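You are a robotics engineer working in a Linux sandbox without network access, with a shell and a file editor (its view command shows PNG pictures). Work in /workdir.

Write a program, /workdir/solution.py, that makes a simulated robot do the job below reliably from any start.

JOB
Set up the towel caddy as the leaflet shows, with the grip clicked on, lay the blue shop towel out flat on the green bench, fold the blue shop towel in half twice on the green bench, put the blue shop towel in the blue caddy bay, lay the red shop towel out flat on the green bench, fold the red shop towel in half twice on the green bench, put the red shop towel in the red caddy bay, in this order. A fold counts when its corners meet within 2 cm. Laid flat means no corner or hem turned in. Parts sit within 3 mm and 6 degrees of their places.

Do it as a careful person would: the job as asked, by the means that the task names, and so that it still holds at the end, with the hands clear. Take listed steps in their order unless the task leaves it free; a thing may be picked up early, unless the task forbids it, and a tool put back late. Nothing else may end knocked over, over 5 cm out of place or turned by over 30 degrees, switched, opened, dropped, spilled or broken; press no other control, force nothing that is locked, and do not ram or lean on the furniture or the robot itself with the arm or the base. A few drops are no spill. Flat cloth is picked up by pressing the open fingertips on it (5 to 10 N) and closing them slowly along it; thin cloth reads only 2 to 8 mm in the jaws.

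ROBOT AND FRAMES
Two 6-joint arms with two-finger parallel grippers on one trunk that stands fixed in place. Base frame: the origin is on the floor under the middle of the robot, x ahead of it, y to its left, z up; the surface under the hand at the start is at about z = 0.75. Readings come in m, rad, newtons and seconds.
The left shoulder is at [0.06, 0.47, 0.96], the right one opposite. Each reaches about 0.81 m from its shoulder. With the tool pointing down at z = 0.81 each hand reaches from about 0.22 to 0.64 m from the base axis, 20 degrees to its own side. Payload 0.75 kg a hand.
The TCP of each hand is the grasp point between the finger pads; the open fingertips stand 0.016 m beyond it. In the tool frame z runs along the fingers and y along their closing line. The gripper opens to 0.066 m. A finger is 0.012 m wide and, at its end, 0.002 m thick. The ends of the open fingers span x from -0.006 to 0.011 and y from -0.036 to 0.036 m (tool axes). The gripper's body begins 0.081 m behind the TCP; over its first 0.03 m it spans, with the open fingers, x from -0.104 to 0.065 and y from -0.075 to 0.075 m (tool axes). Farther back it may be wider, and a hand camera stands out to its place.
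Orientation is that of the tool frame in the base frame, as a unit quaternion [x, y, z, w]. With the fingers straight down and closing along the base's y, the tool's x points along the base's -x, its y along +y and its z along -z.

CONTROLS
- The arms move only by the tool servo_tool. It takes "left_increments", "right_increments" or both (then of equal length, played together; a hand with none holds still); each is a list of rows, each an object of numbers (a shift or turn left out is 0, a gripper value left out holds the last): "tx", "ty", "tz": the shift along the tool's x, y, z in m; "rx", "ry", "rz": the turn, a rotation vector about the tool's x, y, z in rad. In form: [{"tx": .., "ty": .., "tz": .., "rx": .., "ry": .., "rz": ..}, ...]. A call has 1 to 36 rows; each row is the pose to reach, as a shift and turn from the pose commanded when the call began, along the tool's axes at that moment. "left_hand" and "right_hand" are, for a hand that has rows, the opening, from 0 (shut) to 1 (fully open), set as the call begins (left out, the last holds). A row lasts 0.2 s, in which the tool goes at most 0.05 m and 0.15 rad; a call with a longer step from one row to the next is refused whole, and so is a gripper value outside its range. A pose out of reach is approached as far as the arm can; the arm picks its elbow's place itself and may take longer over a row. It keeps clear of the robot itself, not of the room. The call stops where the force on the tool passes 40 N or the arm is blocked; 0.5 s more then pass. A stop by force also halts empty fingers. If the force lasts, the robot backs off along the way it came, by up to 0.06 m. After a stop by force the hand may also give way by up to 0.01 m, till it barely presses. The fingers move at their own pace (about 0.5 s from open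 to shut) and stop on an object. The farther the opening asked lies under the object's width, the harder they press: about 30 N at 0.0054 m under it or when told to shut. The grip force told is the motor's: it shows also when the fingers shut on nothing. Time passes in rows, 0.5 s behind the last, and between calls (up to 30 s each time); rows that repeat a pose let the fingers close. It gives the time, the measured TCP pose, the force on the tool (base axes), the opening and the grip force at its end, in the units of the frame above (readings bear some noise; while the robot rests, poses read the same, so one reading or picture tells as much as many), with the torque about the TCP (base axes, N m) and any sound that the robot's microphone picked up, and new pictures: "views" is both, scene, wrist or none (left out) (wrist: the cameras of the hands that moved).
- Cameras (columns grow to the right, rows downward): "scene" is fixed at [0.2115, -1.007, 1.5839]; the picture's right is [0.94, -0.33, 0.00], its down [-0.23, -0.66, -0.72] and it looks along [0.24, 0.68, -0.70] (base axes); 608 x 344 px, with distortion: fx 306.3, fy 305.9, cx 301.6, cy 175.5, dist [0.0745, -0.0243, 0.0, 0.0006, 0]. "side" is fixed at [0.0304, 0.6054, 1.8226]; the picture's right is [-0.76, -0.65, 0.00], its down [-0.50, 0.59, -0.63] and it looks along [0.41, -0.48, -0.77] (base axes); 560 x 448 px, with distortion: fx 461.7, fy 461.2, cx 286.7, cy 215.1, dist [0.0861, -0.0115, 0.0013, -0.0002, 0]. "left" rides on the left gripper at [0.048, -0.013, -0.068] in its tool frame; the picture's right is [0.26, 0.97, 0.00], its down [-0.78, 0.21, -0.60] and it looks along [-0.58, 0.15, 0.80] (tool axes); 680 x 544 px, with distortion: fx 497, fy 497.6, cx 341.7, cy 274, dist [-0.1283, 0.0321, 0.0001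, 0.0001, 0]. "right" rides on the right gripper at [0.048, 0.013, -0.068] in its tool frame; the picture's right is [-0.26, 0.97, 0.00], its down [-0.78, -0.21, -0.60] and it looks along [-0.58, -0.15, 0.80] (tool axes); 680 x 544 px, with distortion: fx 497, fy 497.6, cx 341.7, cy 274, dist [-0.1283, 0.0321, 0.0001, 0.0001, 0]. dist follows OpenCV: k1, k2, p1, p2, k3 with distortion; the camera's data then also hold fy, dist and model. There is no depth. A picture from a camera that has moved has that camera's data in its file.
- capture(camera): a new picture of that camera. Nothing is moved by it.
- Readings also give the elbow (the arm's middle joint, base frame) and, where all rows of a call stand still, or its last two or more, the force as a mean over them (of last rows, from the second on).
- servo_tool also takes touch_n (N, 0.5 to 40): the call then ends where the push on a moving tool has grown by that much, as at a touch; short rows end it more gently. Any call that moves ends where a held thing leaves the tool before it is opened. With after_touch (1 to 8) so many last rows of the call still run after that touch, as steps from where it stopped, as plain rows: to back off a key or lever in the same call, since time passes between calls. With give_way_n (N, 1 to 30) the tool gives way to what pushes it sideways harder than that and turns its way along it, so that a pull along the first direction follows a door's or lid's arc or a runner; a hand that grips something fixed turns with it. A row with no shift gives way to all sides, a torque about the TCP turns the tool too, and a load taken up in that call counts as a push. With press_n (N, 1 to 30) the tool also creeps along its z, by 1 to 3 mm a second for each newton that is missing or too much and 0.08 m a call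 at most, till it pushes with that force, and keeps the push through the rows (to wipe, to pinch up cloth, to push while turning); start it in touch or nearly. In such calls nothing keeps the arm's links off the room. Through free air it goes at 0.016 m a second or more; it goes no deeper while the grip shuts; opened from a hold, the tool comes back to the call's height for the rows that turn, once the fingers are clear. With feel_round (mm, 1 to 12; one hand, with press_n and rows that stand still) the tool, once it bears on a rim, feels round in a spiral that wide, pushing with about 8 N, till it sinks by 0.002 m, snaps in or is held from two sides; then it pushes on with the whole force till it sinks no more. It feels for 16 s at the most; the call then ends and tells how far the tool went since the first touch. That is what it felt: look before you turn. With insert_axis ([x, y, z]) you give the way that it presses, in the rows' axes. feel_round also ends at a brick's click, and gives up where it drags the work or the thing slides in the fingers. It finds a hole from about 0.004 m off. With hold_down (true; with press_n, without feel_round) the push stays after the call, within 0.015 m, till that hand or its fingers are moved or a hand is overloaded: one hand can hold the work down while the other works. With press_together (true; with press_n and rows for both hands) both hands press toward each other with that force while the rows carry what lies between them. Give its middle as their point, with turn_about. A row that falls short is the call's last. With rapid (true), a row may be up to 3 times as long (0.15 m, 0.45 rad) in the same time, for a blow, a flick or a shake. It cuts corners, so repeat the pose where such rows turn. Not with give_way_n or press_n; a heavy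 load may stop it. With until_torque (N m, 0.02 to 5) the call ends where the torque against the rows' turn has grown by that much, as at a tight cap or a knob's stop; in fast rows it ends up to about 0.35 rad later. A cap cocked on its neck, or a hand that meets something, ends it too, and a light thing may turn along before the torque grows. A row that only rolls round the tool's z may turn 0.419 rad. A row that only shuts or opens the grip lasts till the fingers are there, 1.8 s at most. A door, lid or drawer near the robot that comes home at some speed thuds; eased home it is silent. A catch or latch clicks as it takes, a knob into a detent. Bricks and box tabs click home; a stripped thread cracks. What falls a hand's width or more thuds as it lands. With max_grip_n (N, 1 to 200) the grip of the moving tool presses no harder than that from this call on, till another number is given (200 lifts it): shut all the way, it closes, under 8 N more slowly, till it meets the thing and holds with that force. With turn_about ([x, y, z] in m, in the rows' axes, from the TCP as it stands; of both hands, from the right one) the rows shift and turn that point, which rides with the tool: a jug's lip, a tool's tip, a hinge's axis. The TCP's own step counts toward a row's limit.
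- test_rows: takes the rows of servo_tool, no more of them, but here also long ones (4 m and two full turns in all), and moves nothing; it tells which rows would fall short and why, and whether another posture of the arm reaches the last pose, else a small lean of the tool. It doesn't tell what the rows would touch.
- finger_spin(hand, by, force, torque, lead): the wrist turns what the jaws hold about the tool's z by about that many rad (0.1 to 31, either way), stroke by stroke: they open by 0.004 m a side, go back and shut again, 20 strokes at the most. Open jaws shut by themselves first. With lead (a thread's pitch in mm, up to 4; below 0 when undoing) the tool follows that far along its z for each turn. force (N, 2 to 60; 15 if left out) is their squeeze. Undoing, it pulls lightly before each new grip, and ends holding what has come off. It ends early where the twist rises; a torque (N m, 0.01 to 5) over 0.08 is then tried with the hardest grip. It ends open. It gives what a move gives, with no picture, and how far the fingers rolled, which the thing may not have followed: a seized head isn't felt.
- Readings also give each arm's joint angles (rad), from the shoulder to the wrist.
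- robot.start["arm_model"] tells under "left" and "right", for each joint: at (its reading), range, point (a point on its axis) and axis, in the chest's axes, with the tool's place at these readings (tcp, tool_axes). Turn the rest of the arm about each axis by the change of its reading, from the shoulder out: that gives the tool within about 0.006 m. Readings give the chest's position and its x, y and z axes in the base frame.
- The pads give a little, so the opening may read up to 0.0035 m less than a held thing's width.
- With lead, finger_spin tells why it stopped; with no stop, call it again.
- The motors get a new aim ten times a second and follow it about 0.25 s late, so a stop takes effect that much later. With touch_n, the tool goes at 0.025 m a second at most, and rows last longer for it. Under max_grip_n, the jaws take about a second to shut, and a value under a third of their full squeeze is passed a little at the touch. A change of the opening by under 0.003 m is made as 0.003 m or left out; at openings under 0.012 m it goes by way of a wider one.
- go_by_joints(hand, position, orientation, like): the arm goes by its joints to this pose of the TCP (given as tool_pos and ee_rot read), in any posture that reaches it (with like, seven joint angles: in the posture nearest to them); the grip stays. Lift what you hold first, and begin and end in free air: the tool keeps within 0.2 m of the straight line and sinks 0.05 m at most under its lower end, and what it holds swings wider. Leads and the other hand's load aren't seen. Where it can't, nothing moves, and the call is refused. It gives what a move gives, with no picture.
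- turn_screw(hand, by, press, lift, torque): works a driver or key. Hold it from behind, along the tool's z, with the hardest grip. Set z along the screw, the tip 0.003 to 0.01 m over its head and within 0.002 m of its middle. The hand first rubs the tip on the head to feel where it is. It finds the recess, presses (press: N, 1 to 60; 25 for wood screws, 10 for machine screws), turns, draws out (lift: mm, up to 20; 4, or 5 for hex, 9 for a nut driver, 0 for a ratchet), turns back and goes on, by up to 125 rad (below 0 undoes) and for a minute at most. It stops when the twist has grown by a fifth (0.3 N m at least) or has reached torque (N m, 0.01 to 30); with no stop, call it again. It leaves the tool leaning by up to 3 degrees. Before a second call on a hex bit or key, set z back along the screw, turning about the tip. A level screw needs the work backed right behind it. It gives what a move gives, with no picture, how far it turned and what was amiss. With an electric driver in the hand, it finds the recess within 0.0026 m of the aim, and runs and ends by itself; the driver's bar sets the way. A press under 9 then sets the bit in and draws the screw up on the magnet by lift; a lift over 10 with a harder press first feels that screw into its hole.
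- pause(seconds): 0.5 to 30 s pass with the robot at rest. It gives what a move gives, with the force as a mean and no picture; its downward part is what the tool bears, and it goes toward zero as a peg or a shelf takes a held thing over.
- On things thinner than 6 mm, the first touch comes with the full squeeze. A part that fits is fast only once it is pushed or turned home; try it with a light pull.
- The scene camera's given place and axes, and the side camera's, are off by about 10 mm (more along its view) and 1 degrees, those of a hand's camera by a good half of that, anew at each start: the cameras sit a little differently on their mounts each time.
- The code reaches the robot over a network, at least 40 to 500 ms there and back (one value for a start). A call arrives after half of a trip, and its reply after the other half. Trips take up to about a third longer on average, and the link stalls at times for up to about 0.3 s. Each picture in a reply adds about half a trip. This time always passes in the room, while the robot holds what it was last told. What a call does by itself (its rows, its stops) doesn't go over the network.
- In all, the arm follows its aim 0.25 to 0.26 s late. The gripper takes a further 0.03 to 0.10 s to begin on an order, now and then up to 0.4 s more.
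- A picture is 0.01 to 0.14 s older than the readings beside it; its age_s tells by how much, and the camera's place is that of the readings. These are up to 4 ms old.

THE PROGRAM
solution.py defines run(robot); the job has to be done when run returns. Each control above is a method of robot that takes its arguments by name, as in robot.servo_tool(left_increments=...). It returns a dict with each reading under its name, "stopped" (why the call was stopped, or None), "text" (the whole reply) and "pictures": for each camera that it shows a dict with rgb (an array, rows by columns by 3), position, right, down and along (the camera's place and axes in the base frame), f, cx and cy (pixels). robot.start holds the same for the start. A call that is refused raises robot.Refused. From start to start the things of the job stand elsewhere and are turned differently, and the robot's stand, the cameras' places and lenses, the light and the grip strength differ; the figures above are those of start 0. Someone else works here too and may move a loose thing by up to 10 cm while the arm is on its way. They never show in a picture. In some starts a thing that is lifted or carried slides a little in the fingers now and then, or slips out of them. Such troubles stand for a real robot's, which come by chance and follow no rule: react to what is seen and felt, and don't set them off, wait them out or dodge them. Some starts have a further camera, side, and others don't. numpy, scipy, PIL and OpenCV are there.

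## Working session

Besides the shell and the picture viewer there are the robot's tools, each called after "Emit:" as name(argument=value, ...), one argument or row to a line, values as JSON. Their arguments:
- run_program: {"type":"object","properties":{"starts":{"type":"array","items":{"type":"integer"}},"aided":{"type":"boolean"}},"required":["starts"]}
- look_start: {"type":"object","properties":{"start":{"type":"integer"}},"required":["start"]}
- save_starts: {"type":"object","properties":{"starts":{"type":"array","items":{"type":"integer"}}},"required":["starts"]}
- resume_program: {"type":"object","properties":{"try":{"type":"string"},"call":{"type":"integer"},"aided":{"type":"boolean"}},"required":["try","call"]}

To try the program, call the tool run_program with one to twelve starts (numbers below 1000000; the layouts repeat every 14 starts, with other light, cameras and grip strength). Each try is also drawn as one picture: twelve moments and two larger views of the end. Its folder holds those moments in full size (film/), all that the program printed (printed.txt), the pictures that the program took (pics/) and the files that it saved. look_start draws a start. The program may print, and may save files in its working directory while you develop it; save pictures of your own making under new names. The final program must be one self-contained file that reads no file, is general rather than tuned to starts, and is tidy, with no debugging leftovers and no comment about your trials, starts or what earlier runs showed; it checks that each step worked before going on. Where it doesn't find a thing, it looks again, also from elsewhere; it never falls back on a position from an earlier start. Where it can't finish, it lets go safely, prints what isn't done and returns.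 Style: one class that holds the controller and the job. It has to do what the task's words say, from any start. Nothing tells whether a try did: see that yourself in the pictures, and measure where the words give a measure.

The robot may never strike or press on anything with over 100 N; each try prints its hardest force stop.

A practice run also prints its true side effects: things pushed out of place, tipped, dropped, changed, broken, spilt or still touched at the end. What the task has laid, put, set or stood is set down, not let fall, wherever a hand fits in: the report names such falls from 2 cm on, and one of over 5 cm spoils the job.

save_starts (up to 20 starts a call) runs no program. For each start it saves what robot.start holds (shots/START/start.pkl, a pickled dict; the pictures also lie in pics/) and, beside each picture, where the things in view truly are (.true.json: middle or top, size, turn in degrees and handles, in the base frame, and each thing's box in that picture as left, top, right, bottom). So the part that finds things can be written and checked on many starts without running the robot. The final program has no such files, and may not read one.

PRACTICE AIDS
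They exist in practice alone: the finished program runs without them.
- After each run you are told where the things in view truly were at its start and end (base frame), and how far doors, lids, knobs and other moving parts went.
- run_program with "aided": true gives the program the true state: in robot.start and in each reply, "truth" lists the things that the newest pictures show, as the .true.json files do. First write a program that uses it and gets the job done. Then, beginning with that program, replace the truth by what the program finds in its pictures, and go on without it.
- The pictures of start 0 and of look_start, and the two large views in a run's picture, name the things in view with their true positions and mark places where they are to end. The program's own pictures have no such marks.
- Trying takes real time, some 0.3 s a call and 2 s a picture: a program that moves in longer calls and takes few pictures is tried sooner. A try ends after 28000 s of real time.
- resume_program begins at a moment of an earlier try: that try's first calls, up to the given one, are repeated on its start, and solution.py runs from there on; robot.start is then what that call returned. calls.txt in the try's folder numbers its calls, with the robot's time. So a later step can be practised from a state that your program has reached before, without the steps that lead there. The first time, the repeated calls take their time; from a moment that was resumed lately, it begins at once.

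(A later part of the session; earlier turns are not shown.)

```bash
cd /workdir && cat devrun.py exp3.py && cat t26.py && cat dev.py && cat solution.py
```

```text
import sys,pickle,time,os; sys.path.insert(0,'/workdir')
from job import *
del run
import job
np.set_printoptions(linewidth=200,suppress=True,precision=4,legacy='1.25')
r=np.radians
SKIP=('left_','right_','chest','time_s','stops so','left joints allow','right joints allow')
class Counting:
    """robot proxy that counts calls"""
    def __init__(s,robot,n=0): s._r=robot; s.n=n; s.start=robot.start; s.Refused=robot.Refused; s.truth=None; s.t=0
    def __getattr__(s,k):
        f=getattr(s._r,k)
        def g(*a,**kw):
            s.n+=1; o=f(*a,**kw)
            if o.get('truth'): s.truth=o['truth']
            s.t=o.get('time_s',s.t)
            odd=[l[:400] for l in o.get('text','').split('\n') if l and not l.startswith(SKIP)]
            if odd and k not in ('capture','test_rows'): print(f'[{s.n}] TEXT',odd,file=open('log.txt','a'))
            return o
        return g
def tidy(x):
    if isinstance(x,np.ndarray): return tidy(x.tolist())
    if isinstance(x,(list,tuple)): return [tidy(y) for y in x]
    if isinstance(x,dict): return {k:tidy(y) for k,y in x.items()}
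    if isinstance(x,(float,np.floating)): return float(f'{x:.3g}') if abs(x)<1 and abs(x)>=5e-4 else round(float(x),1)
    return x
class Dev(TowelJob):
    def log(s,*a):
        with open('log.txt','a') as f: print(f'[{s.robot.n} {s.robot.t:.0f}s]',*map(tidy,a),file=f)
    def save(s,name):
        d={k:v for k,v in s.__dict__.items() if k not in ('robot','state')}
        pickle.dump((d,s.robot.n),open(name+'.pkl','wb')); s.log('saved',name,'call',s.robot.n,time.strftime('%H:%M:%S'))
    @classmethod
    def load(c,robot,f):
        d,n=pickle.load(open(f,'rb')); s=c.__new__(c); s.chance=np.random.default_rng(0); s.__dict__.update(d); s.robot=Counting(robot,n); s.state=robot.start; return s
    def follow(s,paths,*a,**k):
        o=super().follow(paths,*a,**k)
        m={h:gap(p[-1],s.pose(h)) for h,p in paths.items()}
        if o or any(np.abs(x[:3]).max()>.005 for x in m.values()): s.log('MISS',o,{h:(x[:3]*1000).round().tolist() for h,x in m.items()})
        return o
    def rel(s,pose):
        p=compose(invert(s.caddy),pose); return (p[0]*1000).round(1).tolist(),np.degrees(turn_of(p[1])).round(1).tolist()
    def txt(s): return txt(s)
    def seen(s,towel,views):
        t=s.robot.truth and s.true(towel.colour+' shop towel'); q=s.quad_of(towel)
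        s.log('SEEN',towel.colour,'area',towel.area/SIDE**2,'sides',(q.sides*1000).round().astype(int),'blur',q.blurs.round(1),'doubt',[round(c.doubt,1) for c in s.corners_of(towel)[:5]],
              'TRUE',t and ((np.array(t['own_corners'])*1000-[0,0,750]).round().astype(int),t['lies_open'],t['top_z'],'maxd',round(1000*max(np.linalg.norm(np.subtract(a,b)) for a in t['own_corners'] for b in t['own_corners']))))
        cv2.imwrite(f'o_{s.robot.n:03d}.png',draw_towel(s,towel,views,t)); return towel
    def truth(s,tag):
        if not s.robot.truth: return
        s.robot.capture(camera='side' if s.has_side else 'scene')
        c=getattr(s,'colour','blue'); t=s.true(c+' shop towel')
        if t:
            C=np.array(t['own_corners'])*1000-[0,0,750]
            s.log('TRUE',tag,C.round().astype(int),t['lies_open'],t['top_z'],'maxd',round(max(np.linalg.norm(a-b) for a in C for b in C)))
    has_side=False
    def find_towel(s,c,*a): s.colour=c; return super().find_towel(c,*a)
    def mark(s,part): s.save(getattr(part,'name',part).replace(' ','_'))
    def look(s,hand):
        v=super().look(hand); os.makedirs('views',exist_ok=True)
        pickle.dump((strip(v),s.caddy,getattr(s,'held',None),s.robot.truth),open(f'views/{s.robot.n:03d}.pkl','wb')); return v
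    def true(s,name):
        T=s.robot.truth; T=T['things'] if isinstance(T,dict) else T
        for t in T:
            if t['name']==name: return t
import traceback
def guarded(f):
    def run(robot):
        try: f(robot)
        except Exception:
            open('log.txt','a').write(traceback.format_exc()); print('FAILED see log')
    return run
def tw(s,c='blue',cam='side'):
    o=s.robot.capture(camera=cam); t=s.true(c+' shop towel')
    s.log(c,t and (t['own_corners'],t['lies_open'],t['top_z'])); return t
def tip_pose(point,R,h=0.0):
    return (at(point,h)-R@[0.0039,0,0.0155],R)
def pinch(s,grips,opening=0.5,force=7,**kw):
    s.move({h:(p[0]+0.03*UP,p[1]) for h,p in grips.items()},grip={h:opening for h in grips})
    paths={h:[(p[0]+z*UP,p[1]) for z in (0.018,0.008,0.002,0,0,0,0)] for h,p in grips.items()}
    s.follow(paths,forces={h:np.outer([0,0,0,.4,.8,1,1],-force*UP) for h in grips})
    for h in grips: s.log(h,'pressed',gap(grips[h],s.pose(h))*1000,s.state[h+'_contact_force'])
    s.hold(list(grips),1,grip={h:0 for h in grips},**kw)
    for h in grips: s.log(h,'shut',gap(grips[h],s.pose(h))*1000,s.width(h),s.state[h+'_gripper_force'])
def ortho(views,centre,half=0.24,step=0.0008,h=0.001):
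    G=grid(np.array(centre[:2])-half,np.array(centre[:2])+half,step,h); acc=0; w=0
    for v in views:
        px=pixels_of(v,G); m=(sample(v.masks['seen'],px)>0.99)*(1.0 if v is views[0] else 1e-3)+1e-7; acc=acc+sample(v.rgb,px)*m[...,None]; w=w+m
    return np.ascontiguousarray(np.clip(acc/w[...,None],0,255).astype(np.uint8)[::-1,::-1,::-1])
def snap(s,hand,centre,c='blue',d=0.42,half=0.24,two=False):
    centre=at(centre,0); V=[]
    for spin in (3,-1.5 if hand=='right' else 1.5)[:1+two]:
        s.jump(hand,s.vantage(hand,centre,d,(0,0),spin)); V.append(s.look(hand))
    step=half/300; im=ortho(V,centre,half,step); t=s.robot.truth and s.true(c+' shop towel')
    if t:
        s.log(c,t['own_corners'],t['lies_open'],t['top_z'])
        for k,p in enumerate(t['own_corners']):
            u=(int((centre[1]+half-p[1])/step),int((centre[0]+half-p[0])/step)); cv2.circle(im,u,3,(0,255,255),1); cv2.putText(im,str(k),(u[0]+6,u[1]),0,0.4,(0,255,255))
    cv2.imwrite(f'o_{s.robot.n:03d}.png',im); return t
def corners(s,c='blue'):
    C=np.array(s.true(c+' shop towel')['own_corners']); C[:,2]=.75; return C
def two(x,z,half,yc=0.0,lean=0,pitch=10):
    """both hands holding a hem along y, closing along x; lean>0: fingers point to +x. x,z are of the fingertips"""
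    out={}
    for h,sd in (('left',1),('right',-1)):
        R=turn([0,-r(lean),0])@hand_down(-sd*np.pi/2,r(pitch)); out[h]=tip_pose([x,yc+sd*half],R,z)
    return out
def seq(*L): return {h:[l[h] for l in L] for h in L[0]}
def hemgrips(A,B,inward,inset=0.016,w=0.03,out=0.004,pitch=10):
    """A left corner, B right corner"""
    G={}; e=unit(B-A); n=np.cross(UP,e); n*=np.sign(n@inward)
    for h,P,d in (('left',A,e),('right',B,-e)):
        G[h]=tip_pose(P+d*inset+n*(w/2-out),hand_down(bearing(d),r(pitch)))
    return G
def scoop(s,h,edge_pt,n,R0,w=0.036,out=0.008,tilt=0,force=4,steps=4,still=1.0,log=True):
    """edge_pt on the hem, n inward. R0 vertical hand with tool y along +-n. tilt>0: fingers point inward."""
    R=turn(np.cross(n,UP)*r(tilt))@R0; y=R[:,1]*np.sign(R[:,1]@n)
    def at_width(wk):
        outer=at(edge_pt,0)+n*(-out+(w-wk)*(0.5+0.5*still)*np.cos(r(tilt)))
        return (outer+y*wk/2-R@[.0039,0,.0155]+UP*.002*np.sin(r(tilt)),R)
    P=at_width(w); s.jump(h,(P[0]+.08*UP,R)); s.move({h:(P[0]+0.03*UP,R)},grip={h:w/JAW})
    s.follow({h:[(P[0]+z*UP,R) for z in (0.018,0.008,0.002,0,0,0)]},forces={h:np.outer([0,0,0,.4,.8,1],-force*UP)})
    s.log('pressed',gap(P,s.pose(h))[:3]*1000)
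    if log: s.look(h)
    for wk in np.linspace(w,0.006,steps+1)[1:]:
        P=at_width(wk); s.follow({h:[P]},forces={h:-force*UP},grip={h:wk/JAW if wk>.0061 else 0},max_grip_n=30)
        if log and wk<w*.6 and wk>.0061: s.look(h)
    s.log('shut',gap(P,s.pose(h))[:3]*1000,s.width(h),s.state[h+'_gripper_force'])
    if log: s.look(h)
    return P
def tip_of(P): return P[0]+P[1]@[.0039,0,.0155]
def arc(P,d,D,lean=0,end=.008,pitch=0):
    out=[]
    for f,hh in ((.1,.11),(.3,.29),(.5,.40),(.7,.31),(.87,.16),(.97,.05),(1,0)):
        R=turn(np.cross(UP,d)*r(lean)*max(0,2*f-1))@P[1]@turn([0,-r(pitch)*min(1,2*f),0])
        out.append(tip_pose(tip_of(P)+d*D*f,R,hh*D+end*f))
    return out
def aim(s,hand,target,d,az,tilt,spin0=None):
    """tool pose whose camera looks at target from distance d, looking toward bearing az, tilt from vertical"""
    arm=s.arms[hand]; best=None
    for spin in sorted(np.arange(-3.1,3.15,.15),key=lambda a:abs(wrap(a-(spin0 or 0)))):
        R=turn(-tilt*heading(az+np.pi/2))@turn([0,0,az+spin+np.pi/2])@np.diag([1.,-1,-1])
        P=compose((target-d*R[:,2],R),invert(arm.mount)); q=s.posture(hand,P,.1)
        body=P[0]+np.array(list(itertools.product((-.105,.07),(-.075,.075),(-.081,-.14))))@P[1].T
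        tips=P[0]+np.array([[0,.036,.016],[0,-.036,.016]])@P[1].T
        if q is not None and s.clear_of_room(P) and body[:,2].min()>.835 and tips[:,2].min()>.80 and P[0][0]>.2: return P
def strip(v):
    import copy; w=copy.copy(v); w.rgb=np.clip(v.rgb,0,255).astype(np.uint8); w.masks={'seen':v.masks['seen']>0}; return w
def txt(s): return [l[:200] for l in s.state['text'].split('\n') if l and not l.startswith(SKIP)]
def cp(s,u,v,z,yaw=0,pitch=0):
    R=hand_down(r(yaw),r(pitch)); return compose(s.caddy,(np.array([u,v,z])/1000-R@[.0039,0,.0155],R))
def where(s,h='right'): return (tip_of(compose(invert(s.caddy),s.pose(h)))*1000).round(1)
def tr(s,*names):
    s.robot.capture(camera='side')
    for n in names:
        t=s.true(n); c=s.true('towel caddy'); s.log(n,t and ((np.array(t['centre'])-[*c['centre'][:2],.75])@turn([0,0,r(c['yaw']+90)])*1000,t['yaw']-c['yaw'],t['tilt'],t['foot_top_z']),c['centre'],c['yaw'])
X=np.array([1.,0,0]); Y=np.array([0,1.,0])
def pat(s,h,p,force=8,yaw=0,pitch=0,z=.002):
    P=tip_pose(p,hand_down(r(yaw),r(pitch)),z)
    s.jump(h,raised(P,.07)); s.move({h:raised(P,.03)},grip={h:0})
    s.follow({h:[raised(P,z) for z in (.018,.008,.002,0,0,0,0)]},forces={h:np.outer([0,0,0,.4,.8,1,1],-force*UP)})
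    s.log('pat',gap(P,s.pose(h))[:3]*1000); s.move({h:raised(P,.07)})
def cs(s,c='blue'):
    t=tw(s,c); C=np.array(t['own_corners']); return C
def slide(s,h,p0,yaw0,p1,yaw1,force=3,n=14,opening=1.0,z=.002):
    P=tip_pose(p0,hand_down(r(yaw0)),z); Q=tip_pose(p1,hand_down(r(yaw1)),z)
    s.jump(h,raised(P,.07)); s.move({h:raised(P,.03)},grip={h:opening})
    s.follow({h:[raised(P,z) for z in (.018,.008,.002,0,0)]},forces={h:np.outer([0,0,0,.5,1],-force*UP)})
    s.log('down',gap(P,s.pose(h))[:3]*1000)
    s.follow({h:[blend(P,Q,k/n) for k in range(1,n+1)]+[Q]},forces={h:-force*UP})
    s.log('slid',gap(Q,s.pose(h))*1000); s.move({h:raised(Q,.07)})
def low(point,R,h=0.0):
    """tool pose with the fingertips' middle over point and their lowest corner at height h"""
    P=tip_pose(point,R,h); return raised(P,.005*abs(R[2,0]))
def scoop2(s,G,n,w=0.036,out=0.008,tilt=4,force=4,steps=4,jump=True):
    """G: hand -> (point on hem, R0)"""
    def at_width(h,wk):
        R=turn(np.cross(n,UP)*r(tilt))@G[h][1]
        return low(G[h][0]+n*(-out+w-wk/2),R,wk/2*np.sin(r(tilt)))
    P={h:at_width(h,w) for h in G}
    if jump:
        for h in G: s.jump(h,nudge(P[h],np.r_[0,.03*(1 if h=='left' else -1),.08,0,0,0]))
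    s.move({h:raised(P[h],.03) for h in G},grip={h:w/JAW for h in G})
    s.follow({h:[raised(P[h],z) for z in (0.018,0.008,0.002,0,0,0)] for h in G},forces={h:np.outer([0,0,0,.4,.8,1],-force*UP) for h in G})
    s.log('pressed',[gap(P[h],s.pose(h))[:3]*1000 for h in G])
    for wk in np.linspace(w,0.006,steps+1)[1:]:
        P={h:at_width(h,wk) for h in G}; s.follow({h:[P[h]] for h in G},forces={h:-force*UP for h in G},grip={h:wk/JAW if wk>.0061 else 0 for h in G},max_grip_n=30)
    s.hold(list(G),2)
    s.log('shut',[(gap(P[h],s.pose(h))[:3]*1000,s.width(h)) for h in G])
    return P
def arc2(P,T,lean=20,end=.008,shape=((.1,.11),(.3,.29),(.5,.40),(.7,.31),(.87,.16),(.97,.05),(1,0))):
    a=tip_of(P); d=np.r_[(T-a)[:2],0]; D=np.linalg.norm(d)
    return [low(a+d*f,turn(np.cross(UP,d/D)*r(lean)*max(0,2*f-1))@P[1],hh*D+end*f) for f,hh in shape]
def views3(s,c=(.41,-.02),d=.42):
    V=[]
    for h,L in (('left',(((-.3,.5),2.0),((-.35,-.45),0.5))),('right',(((-.3,-.5),-2.0),))):
        for slant,spin in L:
            P=s.vantage(h,at(c,0),d,slant,spin)
            s.log(h,slant,spin,P is not None and (compose(P,s.arms[h].mount)[0]))
            if P is not None and s.try_jump(h,P): V.append(s.look(h))
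        s.park(h)
    return V
def views3(s,c=(.41,-.02),d=.43,h='left',park=True):
    V=[]
    for slant,spin in (((.3,.6),2.5),((-.6,.25),-1.0),((-.1,-.45),1.5)):
        P=s.vantage(h,at(c,0),d,slant,spin)
        s.log(h,slant,spin,P is not None and (compose(P,s.arms[h].mount)[0]-at(c,0)))
        if P is not None and s.try_jump(h,P): V.append(s.look(h))
    if park: s.park(h)
    step=.25/300; im=ortho(V,at(c,0),.25,step); t=tw(s)
    cv2.imwrite(f'o_{s.robot.n:03d}.png',im)
    return V,t
def cpinch(s,G,w=.026,inset=.018,pitch=15,force=6):
    """G: hand->(corner, inward angle)"""
    P={h:low(np.array([*c[:2],0])+inset*heading(a),hand_down(a,r(pitch))) for h,(c,a) in G.items()}
    for h in P: s.jump(h,raised(P[h],.09))
    pinch(s,P,w/JAW,force=force,max_grip_n=30)
    return P
def both(x,z,half,yaw,pitch=10,yc=-.02):
    return {h:tip_pose([x,yc+sd*half],hand_down(-sd*r(yaw),r(pitch)),z) for h,sd in (('left',1),('right',-1))}

def draw_towel(s,towel,views,t=None,half=.2):
    c=towel.centre; step=half/200; im=ortho(views[::-1],c,half,step); im=np.clip(im*1.25,0,255).astype(np.uint8)
    uv=lambda p:(int(round((c[1]+half-p[1])/step-1)),int(round((c[0]+half-p[0])/step-1)))
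    cols=cv2.applyColorMap(np.clip(towel.blur/7*255,0,255).astype(np.uint8)[:,None],cv2.COLORMAP_JET)[:,0]
    for p,q in list(zip(towel.outline,cols))[::5]: cv2.circle(im,uv(p),0,q.tolist(),-1)
    for k in s.corners_of(towel)[:5]:
        if k.doubt<5: u=uv(k.point); cv2.putText(im,f'{k.doubt:.1f}',(u[0]+4,u[1]+14),0,.4,(255,255,255))
    for k,p in enumerate(t['own_corners'] if t else []):
        u=uv(p); cv2.circle(im,u,3,(0,255,255),1); cv2.putText(im,str(k),(u[0]+5,u[1]-3),0,0.35,(0,255,255))
    cv2.putText(im,f'{c[0]:.2f},{c[1]:.2f}'+(f' {t["lies_open"]}' if t else ''),(5,392),0,.4,(255,255,255))
    return im
def tc(s,c='blue',tag=''):
    s.robot.capture(camera='side' if 'side' in s.robot.start.get('pictures',{'side':1}) or True else 'scene'); t=s.true(c+' shop towel')
    s.log('TRUE',tag,t and ((np.array(t['own_corners'])*1000-[0,0,750]).round().astype(int),t['lies_open'],t['top_z'])); return t and np.array(t['own_corners'])
def iron(s,grips,inside=.036,reach=.058,tilt=-.03,force=3,steps=5,jump=False):
    def poses(w): return {h:s.hem_pose(g,inside-w/2,w/2*np.sin(abs(tilt)),tilt) for h,g in grips.items()}
    P=poses(.004)
    if jump:
        mid=np.mean([p[0] for p in P.values()],0)
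        for h,p in P.items(): s.jump(h,(p[0]+.09*UP+.03*unit(p[0]-mid),p[1]))
    s.move({h:raised(p,.04) for h,p in P.items()},grip=dict.fromkeys(P,0.0))
    s.touch_down(P,force)
    for w in np.linspace(.004,reach,steps+1)[1:]:
        s.follow({h:[p] for h,p in poses(w).items()},forces=dict.fromkeys(P,-force*UP),grip=dict.fromkeys(P,w/JAW))
< truncated lines 246-252 >
..._n=30)
    s.log('pinched',[(gap(P[h],s.pose(h))[:3]*1000,s.width(h)) for h in P]); return P
DRAPE=[(0.0,.150),(.04,.135),(.09,.11),(.14,.07),(.19,.03),(.23,.006)]
def drape(s,P,start,way,half=None,shape=DRAPE,c='blue'):
    """P poses; start: middle point where the lay begins; way: unit direction"""
    mid=np.mean([fingertips_of(p) for p in P.values()],0)
    def at_(pt,z): return {h:fingertips_over(at(pt,0)+fingertips_of(p)-mid,p[1],z) for h,p in P.items()}
    s.carry(seq(at_(mid,.06),at_(mid,shape[0][1]),at_(start,shape[0][1])),.12); s.hold(list(P),2); tc(s,c,'hanging')
    s.carry(seq(*[at_(np.array(start)+d*np.array(way),z) for d,z in shape[1:]]),.12); tc(s,c,'laid')
    s.log('width',[s.width(h) for h in P]); s.let_go(list(P)); tc(s,c,'released')
def prep(s):
    n=unit([1,1,0])
    g=SimpleNamespace(point=at((.293,-.134),0),inward=n,along=np.cross(UP,n),pitch=0.0)
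    s.park('left')
    iron(s,{'right':g},inside=.045,reach=.064,tilt=-.015,jump=True); s.hold(['right'],grip={'right':1.0})
    towel=s.find_towel('blue',WORK)
    C=s.quad_of(towel).corners; o=np.argsort(C[:,0]); near=C[o[:2]]; far=C[o[2:]]; near=near[np.argsort(-near[:,1])]; far=far[np.argsort(-far[:,1])]
    M=near+unit(far-near)*.137; e=unit(M[1]-M[0])
    P=midpinch(s,towel,{'left':(M[0]+.02*e,e),'right':(M[1]-.02*e,-e)},.2)
    drape(s,P,(.50,-.02),(-1,0),shape=[(0.0,.150),(.035,.135),(.08,.11),(.125,.07),(.17,.03),(.21,.006)])
    towel=s.find_towel('blue',(.36,-.02)); s.mark('fold1'); return towel
def quad4(s,towel):
    C=s.quad_of(towel).corners; o=np.argsort(C[:,0]); near=C[o[:2]]; far=C[o[2:]]; return near[np.argsort(-near[:,1])],far[np.argsort(-far[:,1])]
def iron2(s,pair,centre,turnby=.6):
    G={}
    for h,p,q in zip(HANDS,pair,pair[::-1]):
        e=unit(q-p); n=np.cross(UP,e); n*=np.sign(n@(centre-p)); inward=unit(n*np.cos(turnby)+e*np.sin(turnby)); along=unit(e-(e@inward)*inward)
        G[h]=SimpleNamespace(point=p+.003*along,inward=inward,along=along,pitch=0.1 if p[0]<.45 else .35)
    iron(s,G,inside=.048,reach=.064,tilt=-.015,jump=True); s.hold(HANDS,grip=dict.fromkeys(HANDS,1.0))
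SHALLOW=[(0.0,.142),(.02,.127),(.07,.115),(.12,.10),(.165,.075),(.21,.04),(.245,.006)]
def drape2(s,P,start,way,lean,shape,c='blue'):
    mid=np.mean([fingertips_of(p) for p in P.values()],0); T=turn(lean*np.cross(UP,[*way,0]))
    def at_(pt,z,R): return {h:fingertips_over(at(pt,0)+fingertips_of(p)-mid,R@p[1],z) for h,p in P.items()}
    I=np.eye(3)
    s.carry(seq(at_(mid,.06,I),at_(mid,shape[0][1],I),at_(start,shape[0][1],T)),.12); s.hold(list(P),2); tc(s,c,'hanging')
    s.carry(seq(*[at_(np.array(start)+d*np.array(way),z,T) for d,z in shape[1:]]),.12); tc(s,c,'laid')
    s.log('width',[s.width(h) for h in P],[s.joints(h) for h in P])
    s.follow({h:[s.arms[h].goal]*3 for h in P},grip=dict.fromkeys(P,.25))
    s.move({h:[s.pose(h)[0]-.05*s.pose(h)[1][:,2],s.pose(h)[0]-.05*s.pose(h)[1][:,2]+.06*UP] for h in P},speed=.12)
    s.hold(list(P),grip=dict.fromkeys(P,1.0)); tc(s,c,'released')
def axis_of(s,towel):
    C=s.quad_of(towel).corners; d=np.roll(C,-1,0)-C; k=np.argmax(np.abs(d[:,1])); a=unit(d[k]-d[k-2]); a=np.cross(a,UP); return C.mean(0),a*np.sign(a[0])
def stow2(s,towel,c='blue',force=7):
    m,a=axis_of(s,towel); s.survey(BAY_VIEWS[c][:1])
    P=midpinch(s,towel,{'right':(at(m,.004),a)},0,bite=.066,force=force); tc(s,c,'pinched'); s.look('right')
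    B=lambda z:compose(s.caddy,fingertips_at((LABELS[c],0,z),hand_down(0.0)))
    s.carry({'right':[raised(P['right'],.11),B(.115)]},.1); tc(s,c,'over bay'); s.look('right'); s.log(s.width('right'))
    s.move({'right':B(.04)},.08); s.touch_down({'right':B(.011)},3); tc(s,c,'down')
    for w in (.3,.55,.8,1): s.follow({'right':[B(.011)]},forces={'right':-3*UP},grip={'right':w})
    s.hold(['right'],1); tc(s,c,'spread')
    s.move({'right':B(.12)},.1); s.log('stowed',s.is_stowed(c))
from exp2 import *
RUN=int(os.path.basename(os.getcwd())[:3]) if os.path.basename(os.getcwd())[:3].isdigit() else 0
class Exp3(Exp):
    def foldM(s,towel,folds,way,leans,start,bite=None,inset=.02,drape=None,look=True):
        (far_right, far_left, near_left, near_right), angle = s.square_of(towel, SIDE / (folds + 1))
        bite=bite or TUNE.bites[folds]; spots=[]
        for side, far, near in ((-1, far_left, near_left), (1, far_right, near_right)):
            ahead = unit(far - near)
            spot = (far + near) / 2 + 0.03 * side * np.cross(UP, ahead)
            before, behind, beside = (s.span_of(towel, spot, axis) for axis in (ahead, -ahead, -side * np.cross(UP, ahead)))
            creased = 0.0 if folds else s.laid * np.clip(SIDE - before - behind, 0, 0.008)
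            spots.append(spot + (before - behind + creased) / 2 * ahead + (inset - beside) * side * np.cross(UP, ahead))
        left, right = spots; along = unit(right - left); ahead = np.cross(UP, along)
        grips = s.plan_grips({"left": (left, along, ahead), "right": (right, -along, ahead)}, 0.35)
        if not grips or abs(angle) > 0.4:
            return s.foldM(s.slide_towel(towel, towel.centre, WORK, angle),folds,way,leans,start,bite,inset,drape)
        middle, length, place = (left + right) / 2, SIDE / 2 - 0.014 * (folds + 1), towel.centre
        drape=drape or DRAPES[folds]
        def poses(x, height, lean):
            square = turn((-np.pi / 2 - bearing(along)) * UP)
            return {hand: fingertips_over((x, WORK[1], 0) + square @ (grip.point - middle), turn([0,way*lean,0]) @ square @ s.grip_pose(grip)[1], height)
                    for hand, grip in grips.items()}
        if s.pinch(towel, grips, bite):
            s.truth("pinched")
            stops = [poses(start + way * length * run, length * height, lean) for (run, height),lean in zip(drape,leans)]
            lift = {hand: [s.grip_pose(grip, 0, 0.06), s.grip_pose(grip, 0, drape[0][1] * length), stops[0][hand]] for hand, grip in grips.items()}
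            s.carry(lift, 0.12); s.hold(HANDS, 2); s.truth("hanging")
            if look: s.look('left')
            s.carry({hand: [stop[hand] for stop in stops[1:]] for hand in HANDS}, 0.12)
            s.truth("laid"); s.log("widths", [s.width(hand) for hand in HANDS])
            place = (start + way * (length * drape[-1][0] - SIDE / 4), WORK[1])
        s.let_go(HANDS, 0.25)
        towel=s.find_towel(towel.colour, place); s.log('RESULT',folds+1,s.gaps(towel.colour,folds+1)); return towel
def resumed(robot,f,c='blue',place=WORK):
    s=Exp3.load(robot,'/workdir/runs/'+f+'.pkl'); s.has_side=True; s.laid=getattr(s,'laid',1)
    return s
def foldZ(s,towel,way,depth=.030,E=None,inset=.016,tilt=.05):
    (far_right, far_left, near_left, near_right), angle = s.square_of(towel, SIDE / 2)
    inward=-way*heading(-angle); side=np.cross(UP,heading(-angle)); spots={}
    for h,sd,c in zip(HANDS,(1,-1),(far_left,far_right) if way>0 else (near_left,near_right)):
        spot=c+.04*inward-sd*.03*side
        end,beside=s.span_of(towel,spot,-inward),s.span_of(towel,spot,sd*side)
        spots[h]=(at(spot+(depth-end)*inward+(beside-inset)*sd*side,.001),-sd*side,inward)
    grips=s.plan_grips(spots,.35,.03); s.log('grips',grips and [(g.point,g.pitch) for g in grips.values()])
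    if not grips or abs(angle)>.4:
        return foldZ(s,s.slide_towel(towel,towel.centre,WORK-[way*.035,0,0],angle),way,depth,E,inset,tilt)
    wide=min(depth+.009,.064)
    assert s.approach(towel,{h:s.grip_pose(g,-wide/2) for h,g in grips.items()},wide/JAW)
    s.sweep(grips,np.linspace(wide,.01,5),tilt,4); s.truth('scooped'); s.look('right')
    mid=np.mean([g.point for g in grips.values()],0); square=turn(angle*UP); L=SIDE-depth/2; E=E or .385+way*.035
    def poses(run,z,shift=np.zeros(3),yaw=0):
        T=turn(yaw*UP)@square
        return {h:fingertips_over((E+way*run,WORK[1],0)+shift+T@(g.point-mid),T@s.grip_pose(g)[1],z) for h,g in grips.items()}
    up=[poses(way*(mid[0]-E)-.02,.08),poses(-.02,L*.75),poses(.045,L+.03)]
    s.carry(seq(*up),.15); s.hold(HANDS,3); s.truth('hanging'); s.log('widths',[s.width(h) for h in HANDS])
    s.carry(seq(*[poses(a,L+z) for a,z in ((.035,.008),(-.01,-.008),(-.065,-.04),(-.11,-.09),(-.135,-.135))]),.12); s.hold(HANDS,1)
    V=[s.look(h) for h in HANDS]; s.truth('half')
    end=at((E,WORK[1]),0); G=grid(end[:2]-.13,end[:2]+.13,.001,.002)
    cv2.imwrite(f'o_{s.robot.n:03d}.png',np.hstack([ortho([v],end,.15,.00075) for v in V]))
    votes=sum(s.votes_for(towel.colour,v,G) for v in V); P=G[(votes>.3)&(way*(G[...,0]-E)>-.07)]
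    tips=[P[np.argmax(P@[way,sd,0])] for sd in (1,-1)]; s.log('tips',np.array(tips)*1000)
    if s.cheat:
        C=s.true_corners(towel.colour); low=C[np.argsort(C[:,2])[:2]].mean(0); tips=[low+[0,.136,0],low] if low[1]<WORK[1] else [low,low-[0,.136,0]]
    shift=np.mean(tips,0)-end; shift[2]=0; yaw=bearing(tips[0]-tips[1])-np.pi/2; s.log('shift',shift*1000,yaw)
    R=SIDE/2-depth/2; stub=depth/2*.75
    s.carry(seq(*[poses(-stub-R*(1-a),R*z+.008,shift*f,yaw*f) for a,z,f in ((.35,.85,.7),(.68,.62,1),(.9,.3,1),(1,0,1))]),.1); s.truth('laid')
    s.let_go(HANDS,.25); towel=s.find_towel(towel.colour,(E-way*.07,WORK[1])); s.log('RESULT',2,s.gaps(towel.colour,2)); return towel
Exp3.cheat=False
def tow1(s,towel,k,stops,hand='left'):
    p=s.press_point(k); out=-unit(k.ahead+k.behind); pts=[p]+stops(p,out); P=s.plan_tow({hand:pts})
    s.log('tow_one',P and len(P[hand]),len(pts)); return s.tow(towel,P) if P else towel
def stretch(s,towel,pair,half=.127,way=None,n=6):
    first,second=[s.corner(towel,i) for i in pair]
    way=way or (1 if np.cross(second.point-first.point,UP)[0]>0 else -1)
    L,R=[s.press_point(k) for k in ((second,first) if way>0 else (first,second))]
    x=.49 if way>0 else .29
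    P=s.plan_tow({'left':np.linspace(L,at((x,WORK[1]+half),0),n),'right':np.linspace(R,at((x,WORK[1]-half),0),n)}); s.log('stretch',pair,way,P and len(P['left']))
    return (s.tow(towel,P),True) if P else (towel,False)
def diagonal(s,towel,pair,extra=.0):
    K=sorted([s.corner(towel,i) for i in pair],key=lambda k:-k.point[1]); P=[s.press_point(k) for k in K]
    P=[p+.012*unit(towel.centre-p) for p in P]
    d=np.linalg.norm(P[0]-P[1]); want=SIDE*2**.5-sum(np.linalg.norm(p-k.point) for p,k in zip(P,K))+extra; e=unit(P[0]-P[1])*(want-d)/2
    R=s.plan_tow({'left':np.linspace(P[0],P[0]+e,3),'right':np.linspace(P[1],P[1]-e,3)}); s.log('diag',d,want,R and len(R['left']))
    return s.tow(towel,R) if R else towel
# collects (views, truth) for every SEEN line
from dev import *
import re
out=[]
for d in sorted(glob.glob('runs/04[1-9]_*')+glob.glob('runs/05*_*')):
    if not os.path.exists(d+'/log.txt'): continue
    fs=sorted(glob.glob(d+'/views/*.pkl'))
    for l in open(d+'/log.txt'):
        m=re.match(r'\[(\d+) \d+s\] SEEN (\w+) area ([\d.]+).*TRUE (.*)',l)
        if m and m[4]!='None':
            n=int(m[1]); F=[f for f in fs if n-9<int(os.path.basename(f)[:-4])<=n][-3:]; T=eval(m[4])
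            out.append((d[5:],n,m[2],float(m[3]),F,np.array(T[0])/1000))
pickle.dump(out,open('seen.pkl','wb')); print(len(out))
first=[o for o in out if abs(o[5][3,0]-(.379 if o[2]=='blue' else .478))<.004 and abs(o[5][3,1]-(.222 if o[2]=='blue' else .359))<.004]
print([(o[0],o[1],o[2]) for o in first])
import sys,pickle,time,json,glob,os; sys.path.insert(0,'/workdir')
from job import *
from mont import mont
np.set_printoptions(linewidth=200,suppress=True,precision=1)
r=np.radians
class Fake:
    def __init__(s,st): s.start=pickle.load(open(f'/workdir/shots/{st}/start.pkl','rb'))
def loadpic(f):
    p=json.load(open(f[:-4]+'.json')); p['rgb']=cv2.imread(f)[:,:,::-1].copy(); return p
def bgr(v,sc=1,gamma=1):
    im=np.clip(255*(np.maximum(v.rgb[:,:,::-1],0)/255)**gamma,0,255).astype(np.uint8)
    return cv2.resize(im,None,fx=sc,fy=sc,interpolation=cv2.INTER_CUBIC) if sc!=1 else np.ascontiguousarray(im)
def drawsegs(v,thing,segs,im,sc=1,col=(0,255,0)):
    cam=compose(invert(thing),v.camera)
    for a,b in segs:
        P=np.linspace(a,b,12)
        if ((P-cam[0])@cam[1][:,2]).min()<0.02: continue
        uv=(project(v,cam,P)+0.5)*sc-0.5
        cv2.polylines(im,[(uv*16).round().astype(np.int32)],False,col,1,cv2.LINE_AA,4)
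    return im
def rect(u0,u1,v0,v1,z):
    P=[(u0,v0,z),(u1,v0,z),(u1,v1,z),(u0,v1,z)]; return [(np.array(P[i]),np.array(P[(i+1)%4])) for i in range(4)]
def box(u0,u1,v0,v1,z0,z1):
    return rect(u0,u1,v0,v1,z0)+rect(u0,u1,v0,v1,z1)+[(np.array([u,v,z0]),np.array([u,v,z1])) for u in (u0,u1) for v in (v0,v1)]
rot=lambda im: cv2.rotate(im,cv2.ROTATE_180)
def true_caddy(st):
    t=[t for t in json.load(open(f'/workdir/shots/{st%14}/pics/000_right.true.json'))['things'] if t['name']=='towel caddy'][0]
    return (np.array([*t['centre'][:2],0.75]),turn([0,0,r(t['yaw']+90)]))
def view_of(s,f,width=0.066):
    h='left' if 'left' in f.split('/')[-1] else 'right'
    p=loadpic(f); tool=compose(s.read_camera(p),invert(s.arms[h].read_mount)); q=s.posture(h,tool,-0.3)
    s.state=dict(s.state); s.state[h+'_joint angles']=np.insert(q,2,0); s.state[h+'_tool_pos']=tool[0]; s.state[h+'_ee_rot']=Rotation.from_matrix(tool[1]).as_quat(); s.state[h+'_gripper_width']=width
    return s.make_view(h,p)
def plane(v,cam,origin,ax,ay,xr,yr,sc=6,lab='',gamma=.7,tick=10):
    """rectified image of the plane origin+x*ax+y*ay (mm ranges), cam in same frame"""
    xs=np.arange(xr[0],xr[1],1/sc); ys=np.arange(yr[1],yr[0],-1/sc); X,Y=np.meshgrid(xs,ys)
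    P=np.array(origin)/1000+(X[...,None]*np.array(ax)+Y[...,None]*np.array(ay))/1000
    px=project(v,cam,P).reshape(*X.shape,2).astype(np.float32)
    im=cv2.remap(v.rgb.astype(np.float32),px[...,0],px[...,1],cv2.INTER_CUBIC); im=np.ascontiguousarray(np.clip(255*(np.maximum(im,0)/200)**gamma,0,255).astype(np.uint8)[:,:,::-1])
    for x in range(int(np.ceil(xr[0]/tick))*tick,int(xr[1]),tick):
        for y in range(int(np.ceil(yr[0]/tick))*tick,int(yr[1]),tick):
            cv2.drawMarker(im,(int((x-xr[0])*sc),int((yr[1]-y)*sc)),(255,255,0),cv2.MARKER_CROSS,5)
        cv2.putText(im,str(x),(int((x-xr[0])*sc)-8,im.shape[0]-3),0,.35,(255,255,255))
    for y in range(int(np.ceil(yr[0]/tick))*tick,int(yr[1]),tick): cv2.putText(im,str(y),(1,int((yr[1]-y)*sc)+4),0,.35,(255,255,255))
    return im
def loadview(f):
    v,c,held,truth=pickle.load(open(f,'rb')); seen=(v.masks['seen']>0)*np.uint8(255); v.masks=TowelJob.classify(v.rgb); v.masks['seen']=seen; return v,c,held,truth
def drawpart(v,part,pose,im,col=(0,255,0)):
    cam=compose(invert(pose),v.camera); return drawsegs(v,pose,[(l.points[0],l.points[-1]) for l in TowelJob.part_edges(part,cam[0])],im,1,col)
import sys; sys.path.insert(0,'/workdir')
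from exp3 import *
@guarded
def run(robot):
    s=resumed(robot,'049_start17/flat'); s.has_side=any('side' in f for f in os.listdir('/workdir/runs/043_start17/pics'))
    towel=s.find_towel("red",WORK)
    if RUN==50:
        towel=s.take(towel,(0,1)); s.mark('flat2')
    else:
        towel=diagonal(s,towel,(0,2)); towel=diagonal(s,towel,(3,1)); s.mark('diag')
```

```bash
cd /workdir && cat exp2.py && cat so.py lg.sh lf.sh t20.py build.py && cat src/p4_calib.py
```

```text
from devrun import *
class Exp(Dev):
    def true_corners(s,c): return np.array(s.true(c+' shop towel')['own_corners'])
    def corner(s,towel,i):
        C=s.true_corners(towel.colour); K=s.corners_of(towel)
        k=min(K,key=lambda k:np.linalg.norm((k.point-C[i])[:2])); s.log('corner',i,'rank',[j for j,x in enumerate(K) if x is k],'doubt',k.doubt,'off',((k.point-C[i])*1000).round()); return k
    @staticmethod
    def press_point(k): return k.point+.009*unit(k.ahead+k.behind)
    def tow_one(s,towel,k,stops,hand='left'):
        """stops: function of (p,out) -> list of points"""
        p=s.press_point(k); out=-unit(k.ahead+k.behind); pts=[p]+stops(p,out); best=None
        for d in (0,.5,-.5,1,-1,1.5,-1.5,2,-2):
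            along=heading(bearing(-out)+d); P=s.plan_tow({hand:[(q,along) for q in pts]})
            if P and np.abs(np.diff([s.posture(hand,x)[5] for x in P[hand]])).max()<1.5 and (best is None or len(P[hand])>len(best[hand])): best=P
            if best and len(best[hand])==len(pts): break
        s.log('tow_one',d,best and len(best[hand]),len(pts)); return s.tow(towel,best) if best else towel
    def stretch(s,towel,pair):
        first,second=[s.corner(towel,i) for i in pair]
        way=1 if np.cross(second.point-first.point,UP)[0]>0 else -1
        L,R=[s.press_point(k) for k in ((second,first) if way>0 else (first,second))]
        x=.49 if way>0 else .29; routes={h:[] for h in HANDS}
        for f in np.linspace(0,1,5):
            l=L+f*(at((x,WORK[1]+.127),0)-L); rr=R+f*(at((x,WORK[1]-.127),0)-R)
            routes['left'].append((l,unit(rr-l))); routes['right'].append((rr,unit(l-rr)))
        P=s.plan_tow(routes); s.log('stretch',pair,way,P and len(P['left']))
        return (s.tow(towel,P),True) if P else (towel,False)
    def take(s,towel,pair):
        first,second=[s.corner(towel,i) for i in pair]
        way=1 if np.cross(second.point-first.point,UP)[0]>0 else -1
        ends=sorted([s.hem_at(first,1,second.point),s.hem_at(second,-1,first.point)],key=lambda e:-e[0][1])
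        grips=s.plan_grips(dict(zip(HANDS,ends)),.2)
        if s.pinch(towel,grips,.032): s.lay_out(HANDS,way)
        s.let_go(HANDS); return s.find_towel(towel.colour,WORK)
    def do_fold(s,towel,folds):
        for _ in range(3):
            a=towel.area; towel=s.fold(towel,folds)
            if towel.area<.8*a: break
        s.log('RESULT',folds+1,s.gaps(towel.colour,folds+1)); s.mark(f'{towel.colour}_fold{folds+1}')
        return towel
    def gaps(s,c,n):
        C=s.true_corners(c)*1000; D=lambda a,b,k:round(np.linalg.norm((C[a]-C[b])[:k]))
        if n==1: return min([[(D(a,b,2),D(a,b,3)) for a,b in P] for P in (((0,1),(2,3)),((0,3),(1,2)))])
        return [max(D(a,b,k) for a in range(4) for b in range(4)) for k in (2,3)]
import sys,glob,os,cv2
from mont import mont
fs=sum([sorted(glob.glob(f'/workdir/runs/{k}*/o_*.png')) for k in sys.argv[1].split(',')],[])
if len(sys.argv)>4: fs=eval('fs['+sys.argv[4]+']')
mont(fs,'/workdir/v/a.png',int(sys.argv[2]),float(sys.argv[3]),[f.split('/')[-2][:3]+f.split('/')[-2][9:]+' '+os.path.basename(f)[2:-4] for f in fs]); print(len(fs))
#!/bin/bash
# lg.sh RUN pattern [width]
for d in /workdir/runs/$1*; do echo "== $(basename $d)"; grep -E "${2:-.}" $d/log.txt | cut -c1-${3:-220}; done
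#!/bin/bash
./lg.sh $1 "${2:-TRUE|RESULT|pinched|swept|widths|Error|MISS|tips|shift|grips|TEXT|towed}" 330 | sed 's/SEEN [a-z]*//; s/blur.*doubt[^T]*//' | cut -c1-${3:-190}
from dev import *
import sys
def tiles(run,n,colour,half=.15,size=500):
    fs=[f for f in sorted(glob.glob(f'runs/{run}/views/*.pkl')) if int(f[-7:-4])<=n][-3:]
    V=[pickle.load(open(f,'rb')) for f in fs]
    T=V[-1][3]; T=T['things'] if isinstance(T,dict) else T
    t=[t for t in T if t['name']==colour+' shop towel'][0]; C=np.array(t['own_corners']); c=at(t['centre'],.005); out=[]
    for v,*_ in V:
        g=np.linspace(half,-half,size); P=c+g[None,:,None]*[0,1,0]+g[:,None,None]*[1,0,0]
        px=pixels_of(v,P).astype(np.float32); im=cv2.remap(v.rgb,px[...,0],px[...,1],cv2.INTER_CUBIC)
        im=np.clip(im.astype(float)*1.4,0,255).astype(np.uint8)[:,:,::-1].copy()
        for k,p in enumerate(C):
            u=(int((c[1]+half-p[1])/half/2*size),int((c[0]+half-p[0])/half/2*size)); cv2.circle(im,u,3,(0,255,255),1); cv2.putText(im,str(k),(u[0]+5,u[1]),0,.5,(0,255,255))
        out.append(im)
    return out
if __name__=='__main__':
    ims=[];labs=[]
    for a in sys.argv[1:]:
        run,n,c=a.split(':'); ims+=tiles(run,int(n),c); labs+=[a]*3
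    mont(ims,'v/a.png',3,1,labs)
import glob,sys
src=''.join(open(f).read() for f in sorted(glob.glob('/workdir/src/p*.py')))
open('/workdir/job.py','w').write(src)
if len(sys.argv)>1: open('/workdir/solution.py','w').write(src)
    # ----------------------------------------------------------------- calibration

    def park(self, hand):
        if np.linalg.norm(self.pose(hand)[0] - PARKED[hand]) > 0.02:
            self.jump(hand, (np.array(PARKED[hand]), hand_down(0.0)))

    @staticmethod
    def search_caddy(view):
        """The rough pose that best matches the caddy's colours, anywhere on the bench."""
        step, points = 0.006, grid((0.0, -0.9), (1.0, 0.7), 0.006, 0.02)
        pixels = pixels_of(view, points)
        maps = {kind: sample(view.masks[kind], pixels) for kind in ("wood", "green", "red", "blue")}
        maps["tray"] = maps["wood"] - maps["green"]
        x, y = np.mgrid[-44:45, -44:45] * step
        best = (-np.inf,)
        for yaw in np.arange(-3.1, 3.2, 0.07):
            u, v = x * np.cos(yaw) + y * np.sin(yaw), y * np.cos(yaw) - x * np.sin(yaw)
            beyond = np.maximum(np.abs(u) - CADDY_U, np.abs(v) - CADDY_V)
            kernels = {"tray": 2.0 * (beyond < 0) - (beyond < 0.03)}
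            kernels.update({colour: 2.0 * (np.abs(u - middle) < 0.025) * (np.abs(v) < 0.055)
                            for colour, middle in LABELS.items()})
            score = sum(cv2.filter2D(maps[kind], -1, kernel) for kind, kernel in kernels.items())
            best = max(best, (float(score.max()), int(score.argmax()), yaw))
        return at(points.reshape(-1, 3)[best[1]], 0), turn([0, 0, best[2]])

    def sight_caddy(self, view, guess, doubt=0.025):
        """The best fit of the caddy's edges near a guessed pose, or None."""
        starts = [compose(guess, (doubt * np.array([u, v, 0]), np.eye(3)))
                  for u, v in ((0, 0), (1, 0), (-1, 0), (0, 1), (0, -1))[:5 if doubt else 1]]
        fits = [self.fit_model(view, start, self.caddy_edges, (30, 16, 8, 4, 3)[0 if doubt else 2:],
                               [0.03] * 3 + [0.1] * 3) for start in starts]
        return max((fit for fit in fits if fit and fit.support > 70), key=lambda fit: fit.support, default=None)

    def sight_fingers(self, view):
        """The camera's pose in the tool frame, from the fingers' outline. None if that is unclear."""
        fit = self.fit_model(view, view.tool, lambda eye: self.finger_edges(view.width), (80, 50, 30, 16, 8, 4, 3),
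                             [0.01] * 3 + [0.02] * 3)
        return fit if fit and fit.support > max(50, 0.85 * fit.traced) else None

    def solve_calibration(self, sights, finger_sights):
        """Joint offsets, camera mounts, shoulder poses and the caddy's place that explain the fits.

        Returns each sight's misfit in standard deviations.
        """
        def whitener(fit, floor):
            covariance = 0.15 * np.linalg.inv(fit.information + np.eye(6)) + np.diag(np.repeat(floor, 3) ** 2)
            return np.linalg.cholesky(np.linalg.inv(covariance)).T

        def misfits(x):
            for arm, own in zip(self.arms.values(), (x[:17], x[17:34])):
                tilt = turn([own[15], own[16], 0])
                arm.offset, arm.mount, arm.lost = own[:6], nudge(arm.read_mount, own[6:12]), True
                arm.base = (own[12:15] + arm.points[1] - tilt @ arm.points[1], tilt)
            self.caddy = (at(guess[0][:2] + x[34:36], 0), turn([0, 0, bearing(guess[1][:, 0]) + x[36]]))
            rows = []
            for fit, weight in zip(sights + finger_sights, weights):
                arm = self.arms[fit.view.hand]
                camera = arm.mount
                if len(rows) < len(sights):
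                    tool = self.forward(fit.view.hand, fit.view.motors + arm.offset)[0]
                    camera = compose(invert(self.caddy), compose(tool, camera))
                rows.append(weight @ gap(fit.camera, camera))
            return np.r_[np.concatenate(rows), x / spread]

        guess = sights[0].pose
        weights = [whitener(fit, (0.0003, 0.001)) for fit in sights]
        weights += [whitener(fit, (0.0002, 0.002)) for fit in finger_sights]
        spread = np.r_[np.tile(CALIBRATION_SPREAD, 2), 0.05, 0.05, 0.2]
        x = least_squares(misfits, np.zeros(37), x_scale=spread, max_nfev=6).x
        x = least_squares(misfits, x, x_scale=spread, loss="soft_l1", f_scale=3, max_nfev=8).x
        return np.sqrt((misfits(x)[:6 * len(sights)].reshape(-1, 6) ** 2).mean(1))

    def find_caddy(self):
        """Looks over the bench from high up till the caddy shows."""
        for x, y, yaw in ((0.30, -0.38, 0), (0.32, -0.25, -30), (0.36, -0.42, 40), (0.30, -0.15, 30)):
            self.jump("right", (np.array([x, y, 1.08]), hand_down(np.radians(yaw), np.radians(-25))))
            view = self.look("right")
            sight = self.sight_caddy(view, self.search_caddy(view))
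            if sight and sight.support > 180:
                return sight
        raise JobError("the caddy is not to be seen")

    def update(self, view):
        """The view with its poses brought up to the present calibration."""
        arm = self.arms[view.hand]
        view.tool = self.forward(view.hand, view.motors + arm.offset)[0]
        view.camera = compose(view.tool, arm.mount)
        return view

    def calibrate(self):
        """Learns where hands and cameras truly are, from many views of the caddy."""
        self.park("left")
        for _ in range(3):
            sights, fingers = [self.find_caddy()], []
            views, self.caddy = [sights[0].view], sights[0].pose
            for hand, rows in CADDY_VIEWS.items():
                for row in rows:
                    if self.try_jump(hand, (at(self.caddy[0], 0) + row[:3], hand_down(*np.radians(row[3:])))):
                        views.append(self.look(hand))
                        sights += filter(None, [self.sight_caddy(views[-1], self.caddy)])
                        fingers += filter(None, [self.sight_fingers(views[-1])])
                        misfit = self.solve_calibration(sights, fingers)
                        if misfit.max() > 5:
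                            sights.pop(int(np.argmax(misfit)))
                            self.solve_calibration(sights, fingers)
                self.park(hand)
            sights = list(filter(None, [self.sight_caddy(self.update(view), self.caddy, 0) for view in views]))
            misfit = self.solve_calibration(sights, fingers)
            hands = [fit.view.hand for fit, miss in zip(sights, misfit) if miss < 3.5]
            self.log("calibration", len(views), [fit.support for fit in sights], len(fingers), misfit)
            if all(hands.count(hand) > 3 and any(fit.view.hand == hand for fit in fingers) for hand in HANDS) \
                    and len(hands) > 0.75 * len(views):
                return
        raise JobError("the hands could not be calibrated")
```

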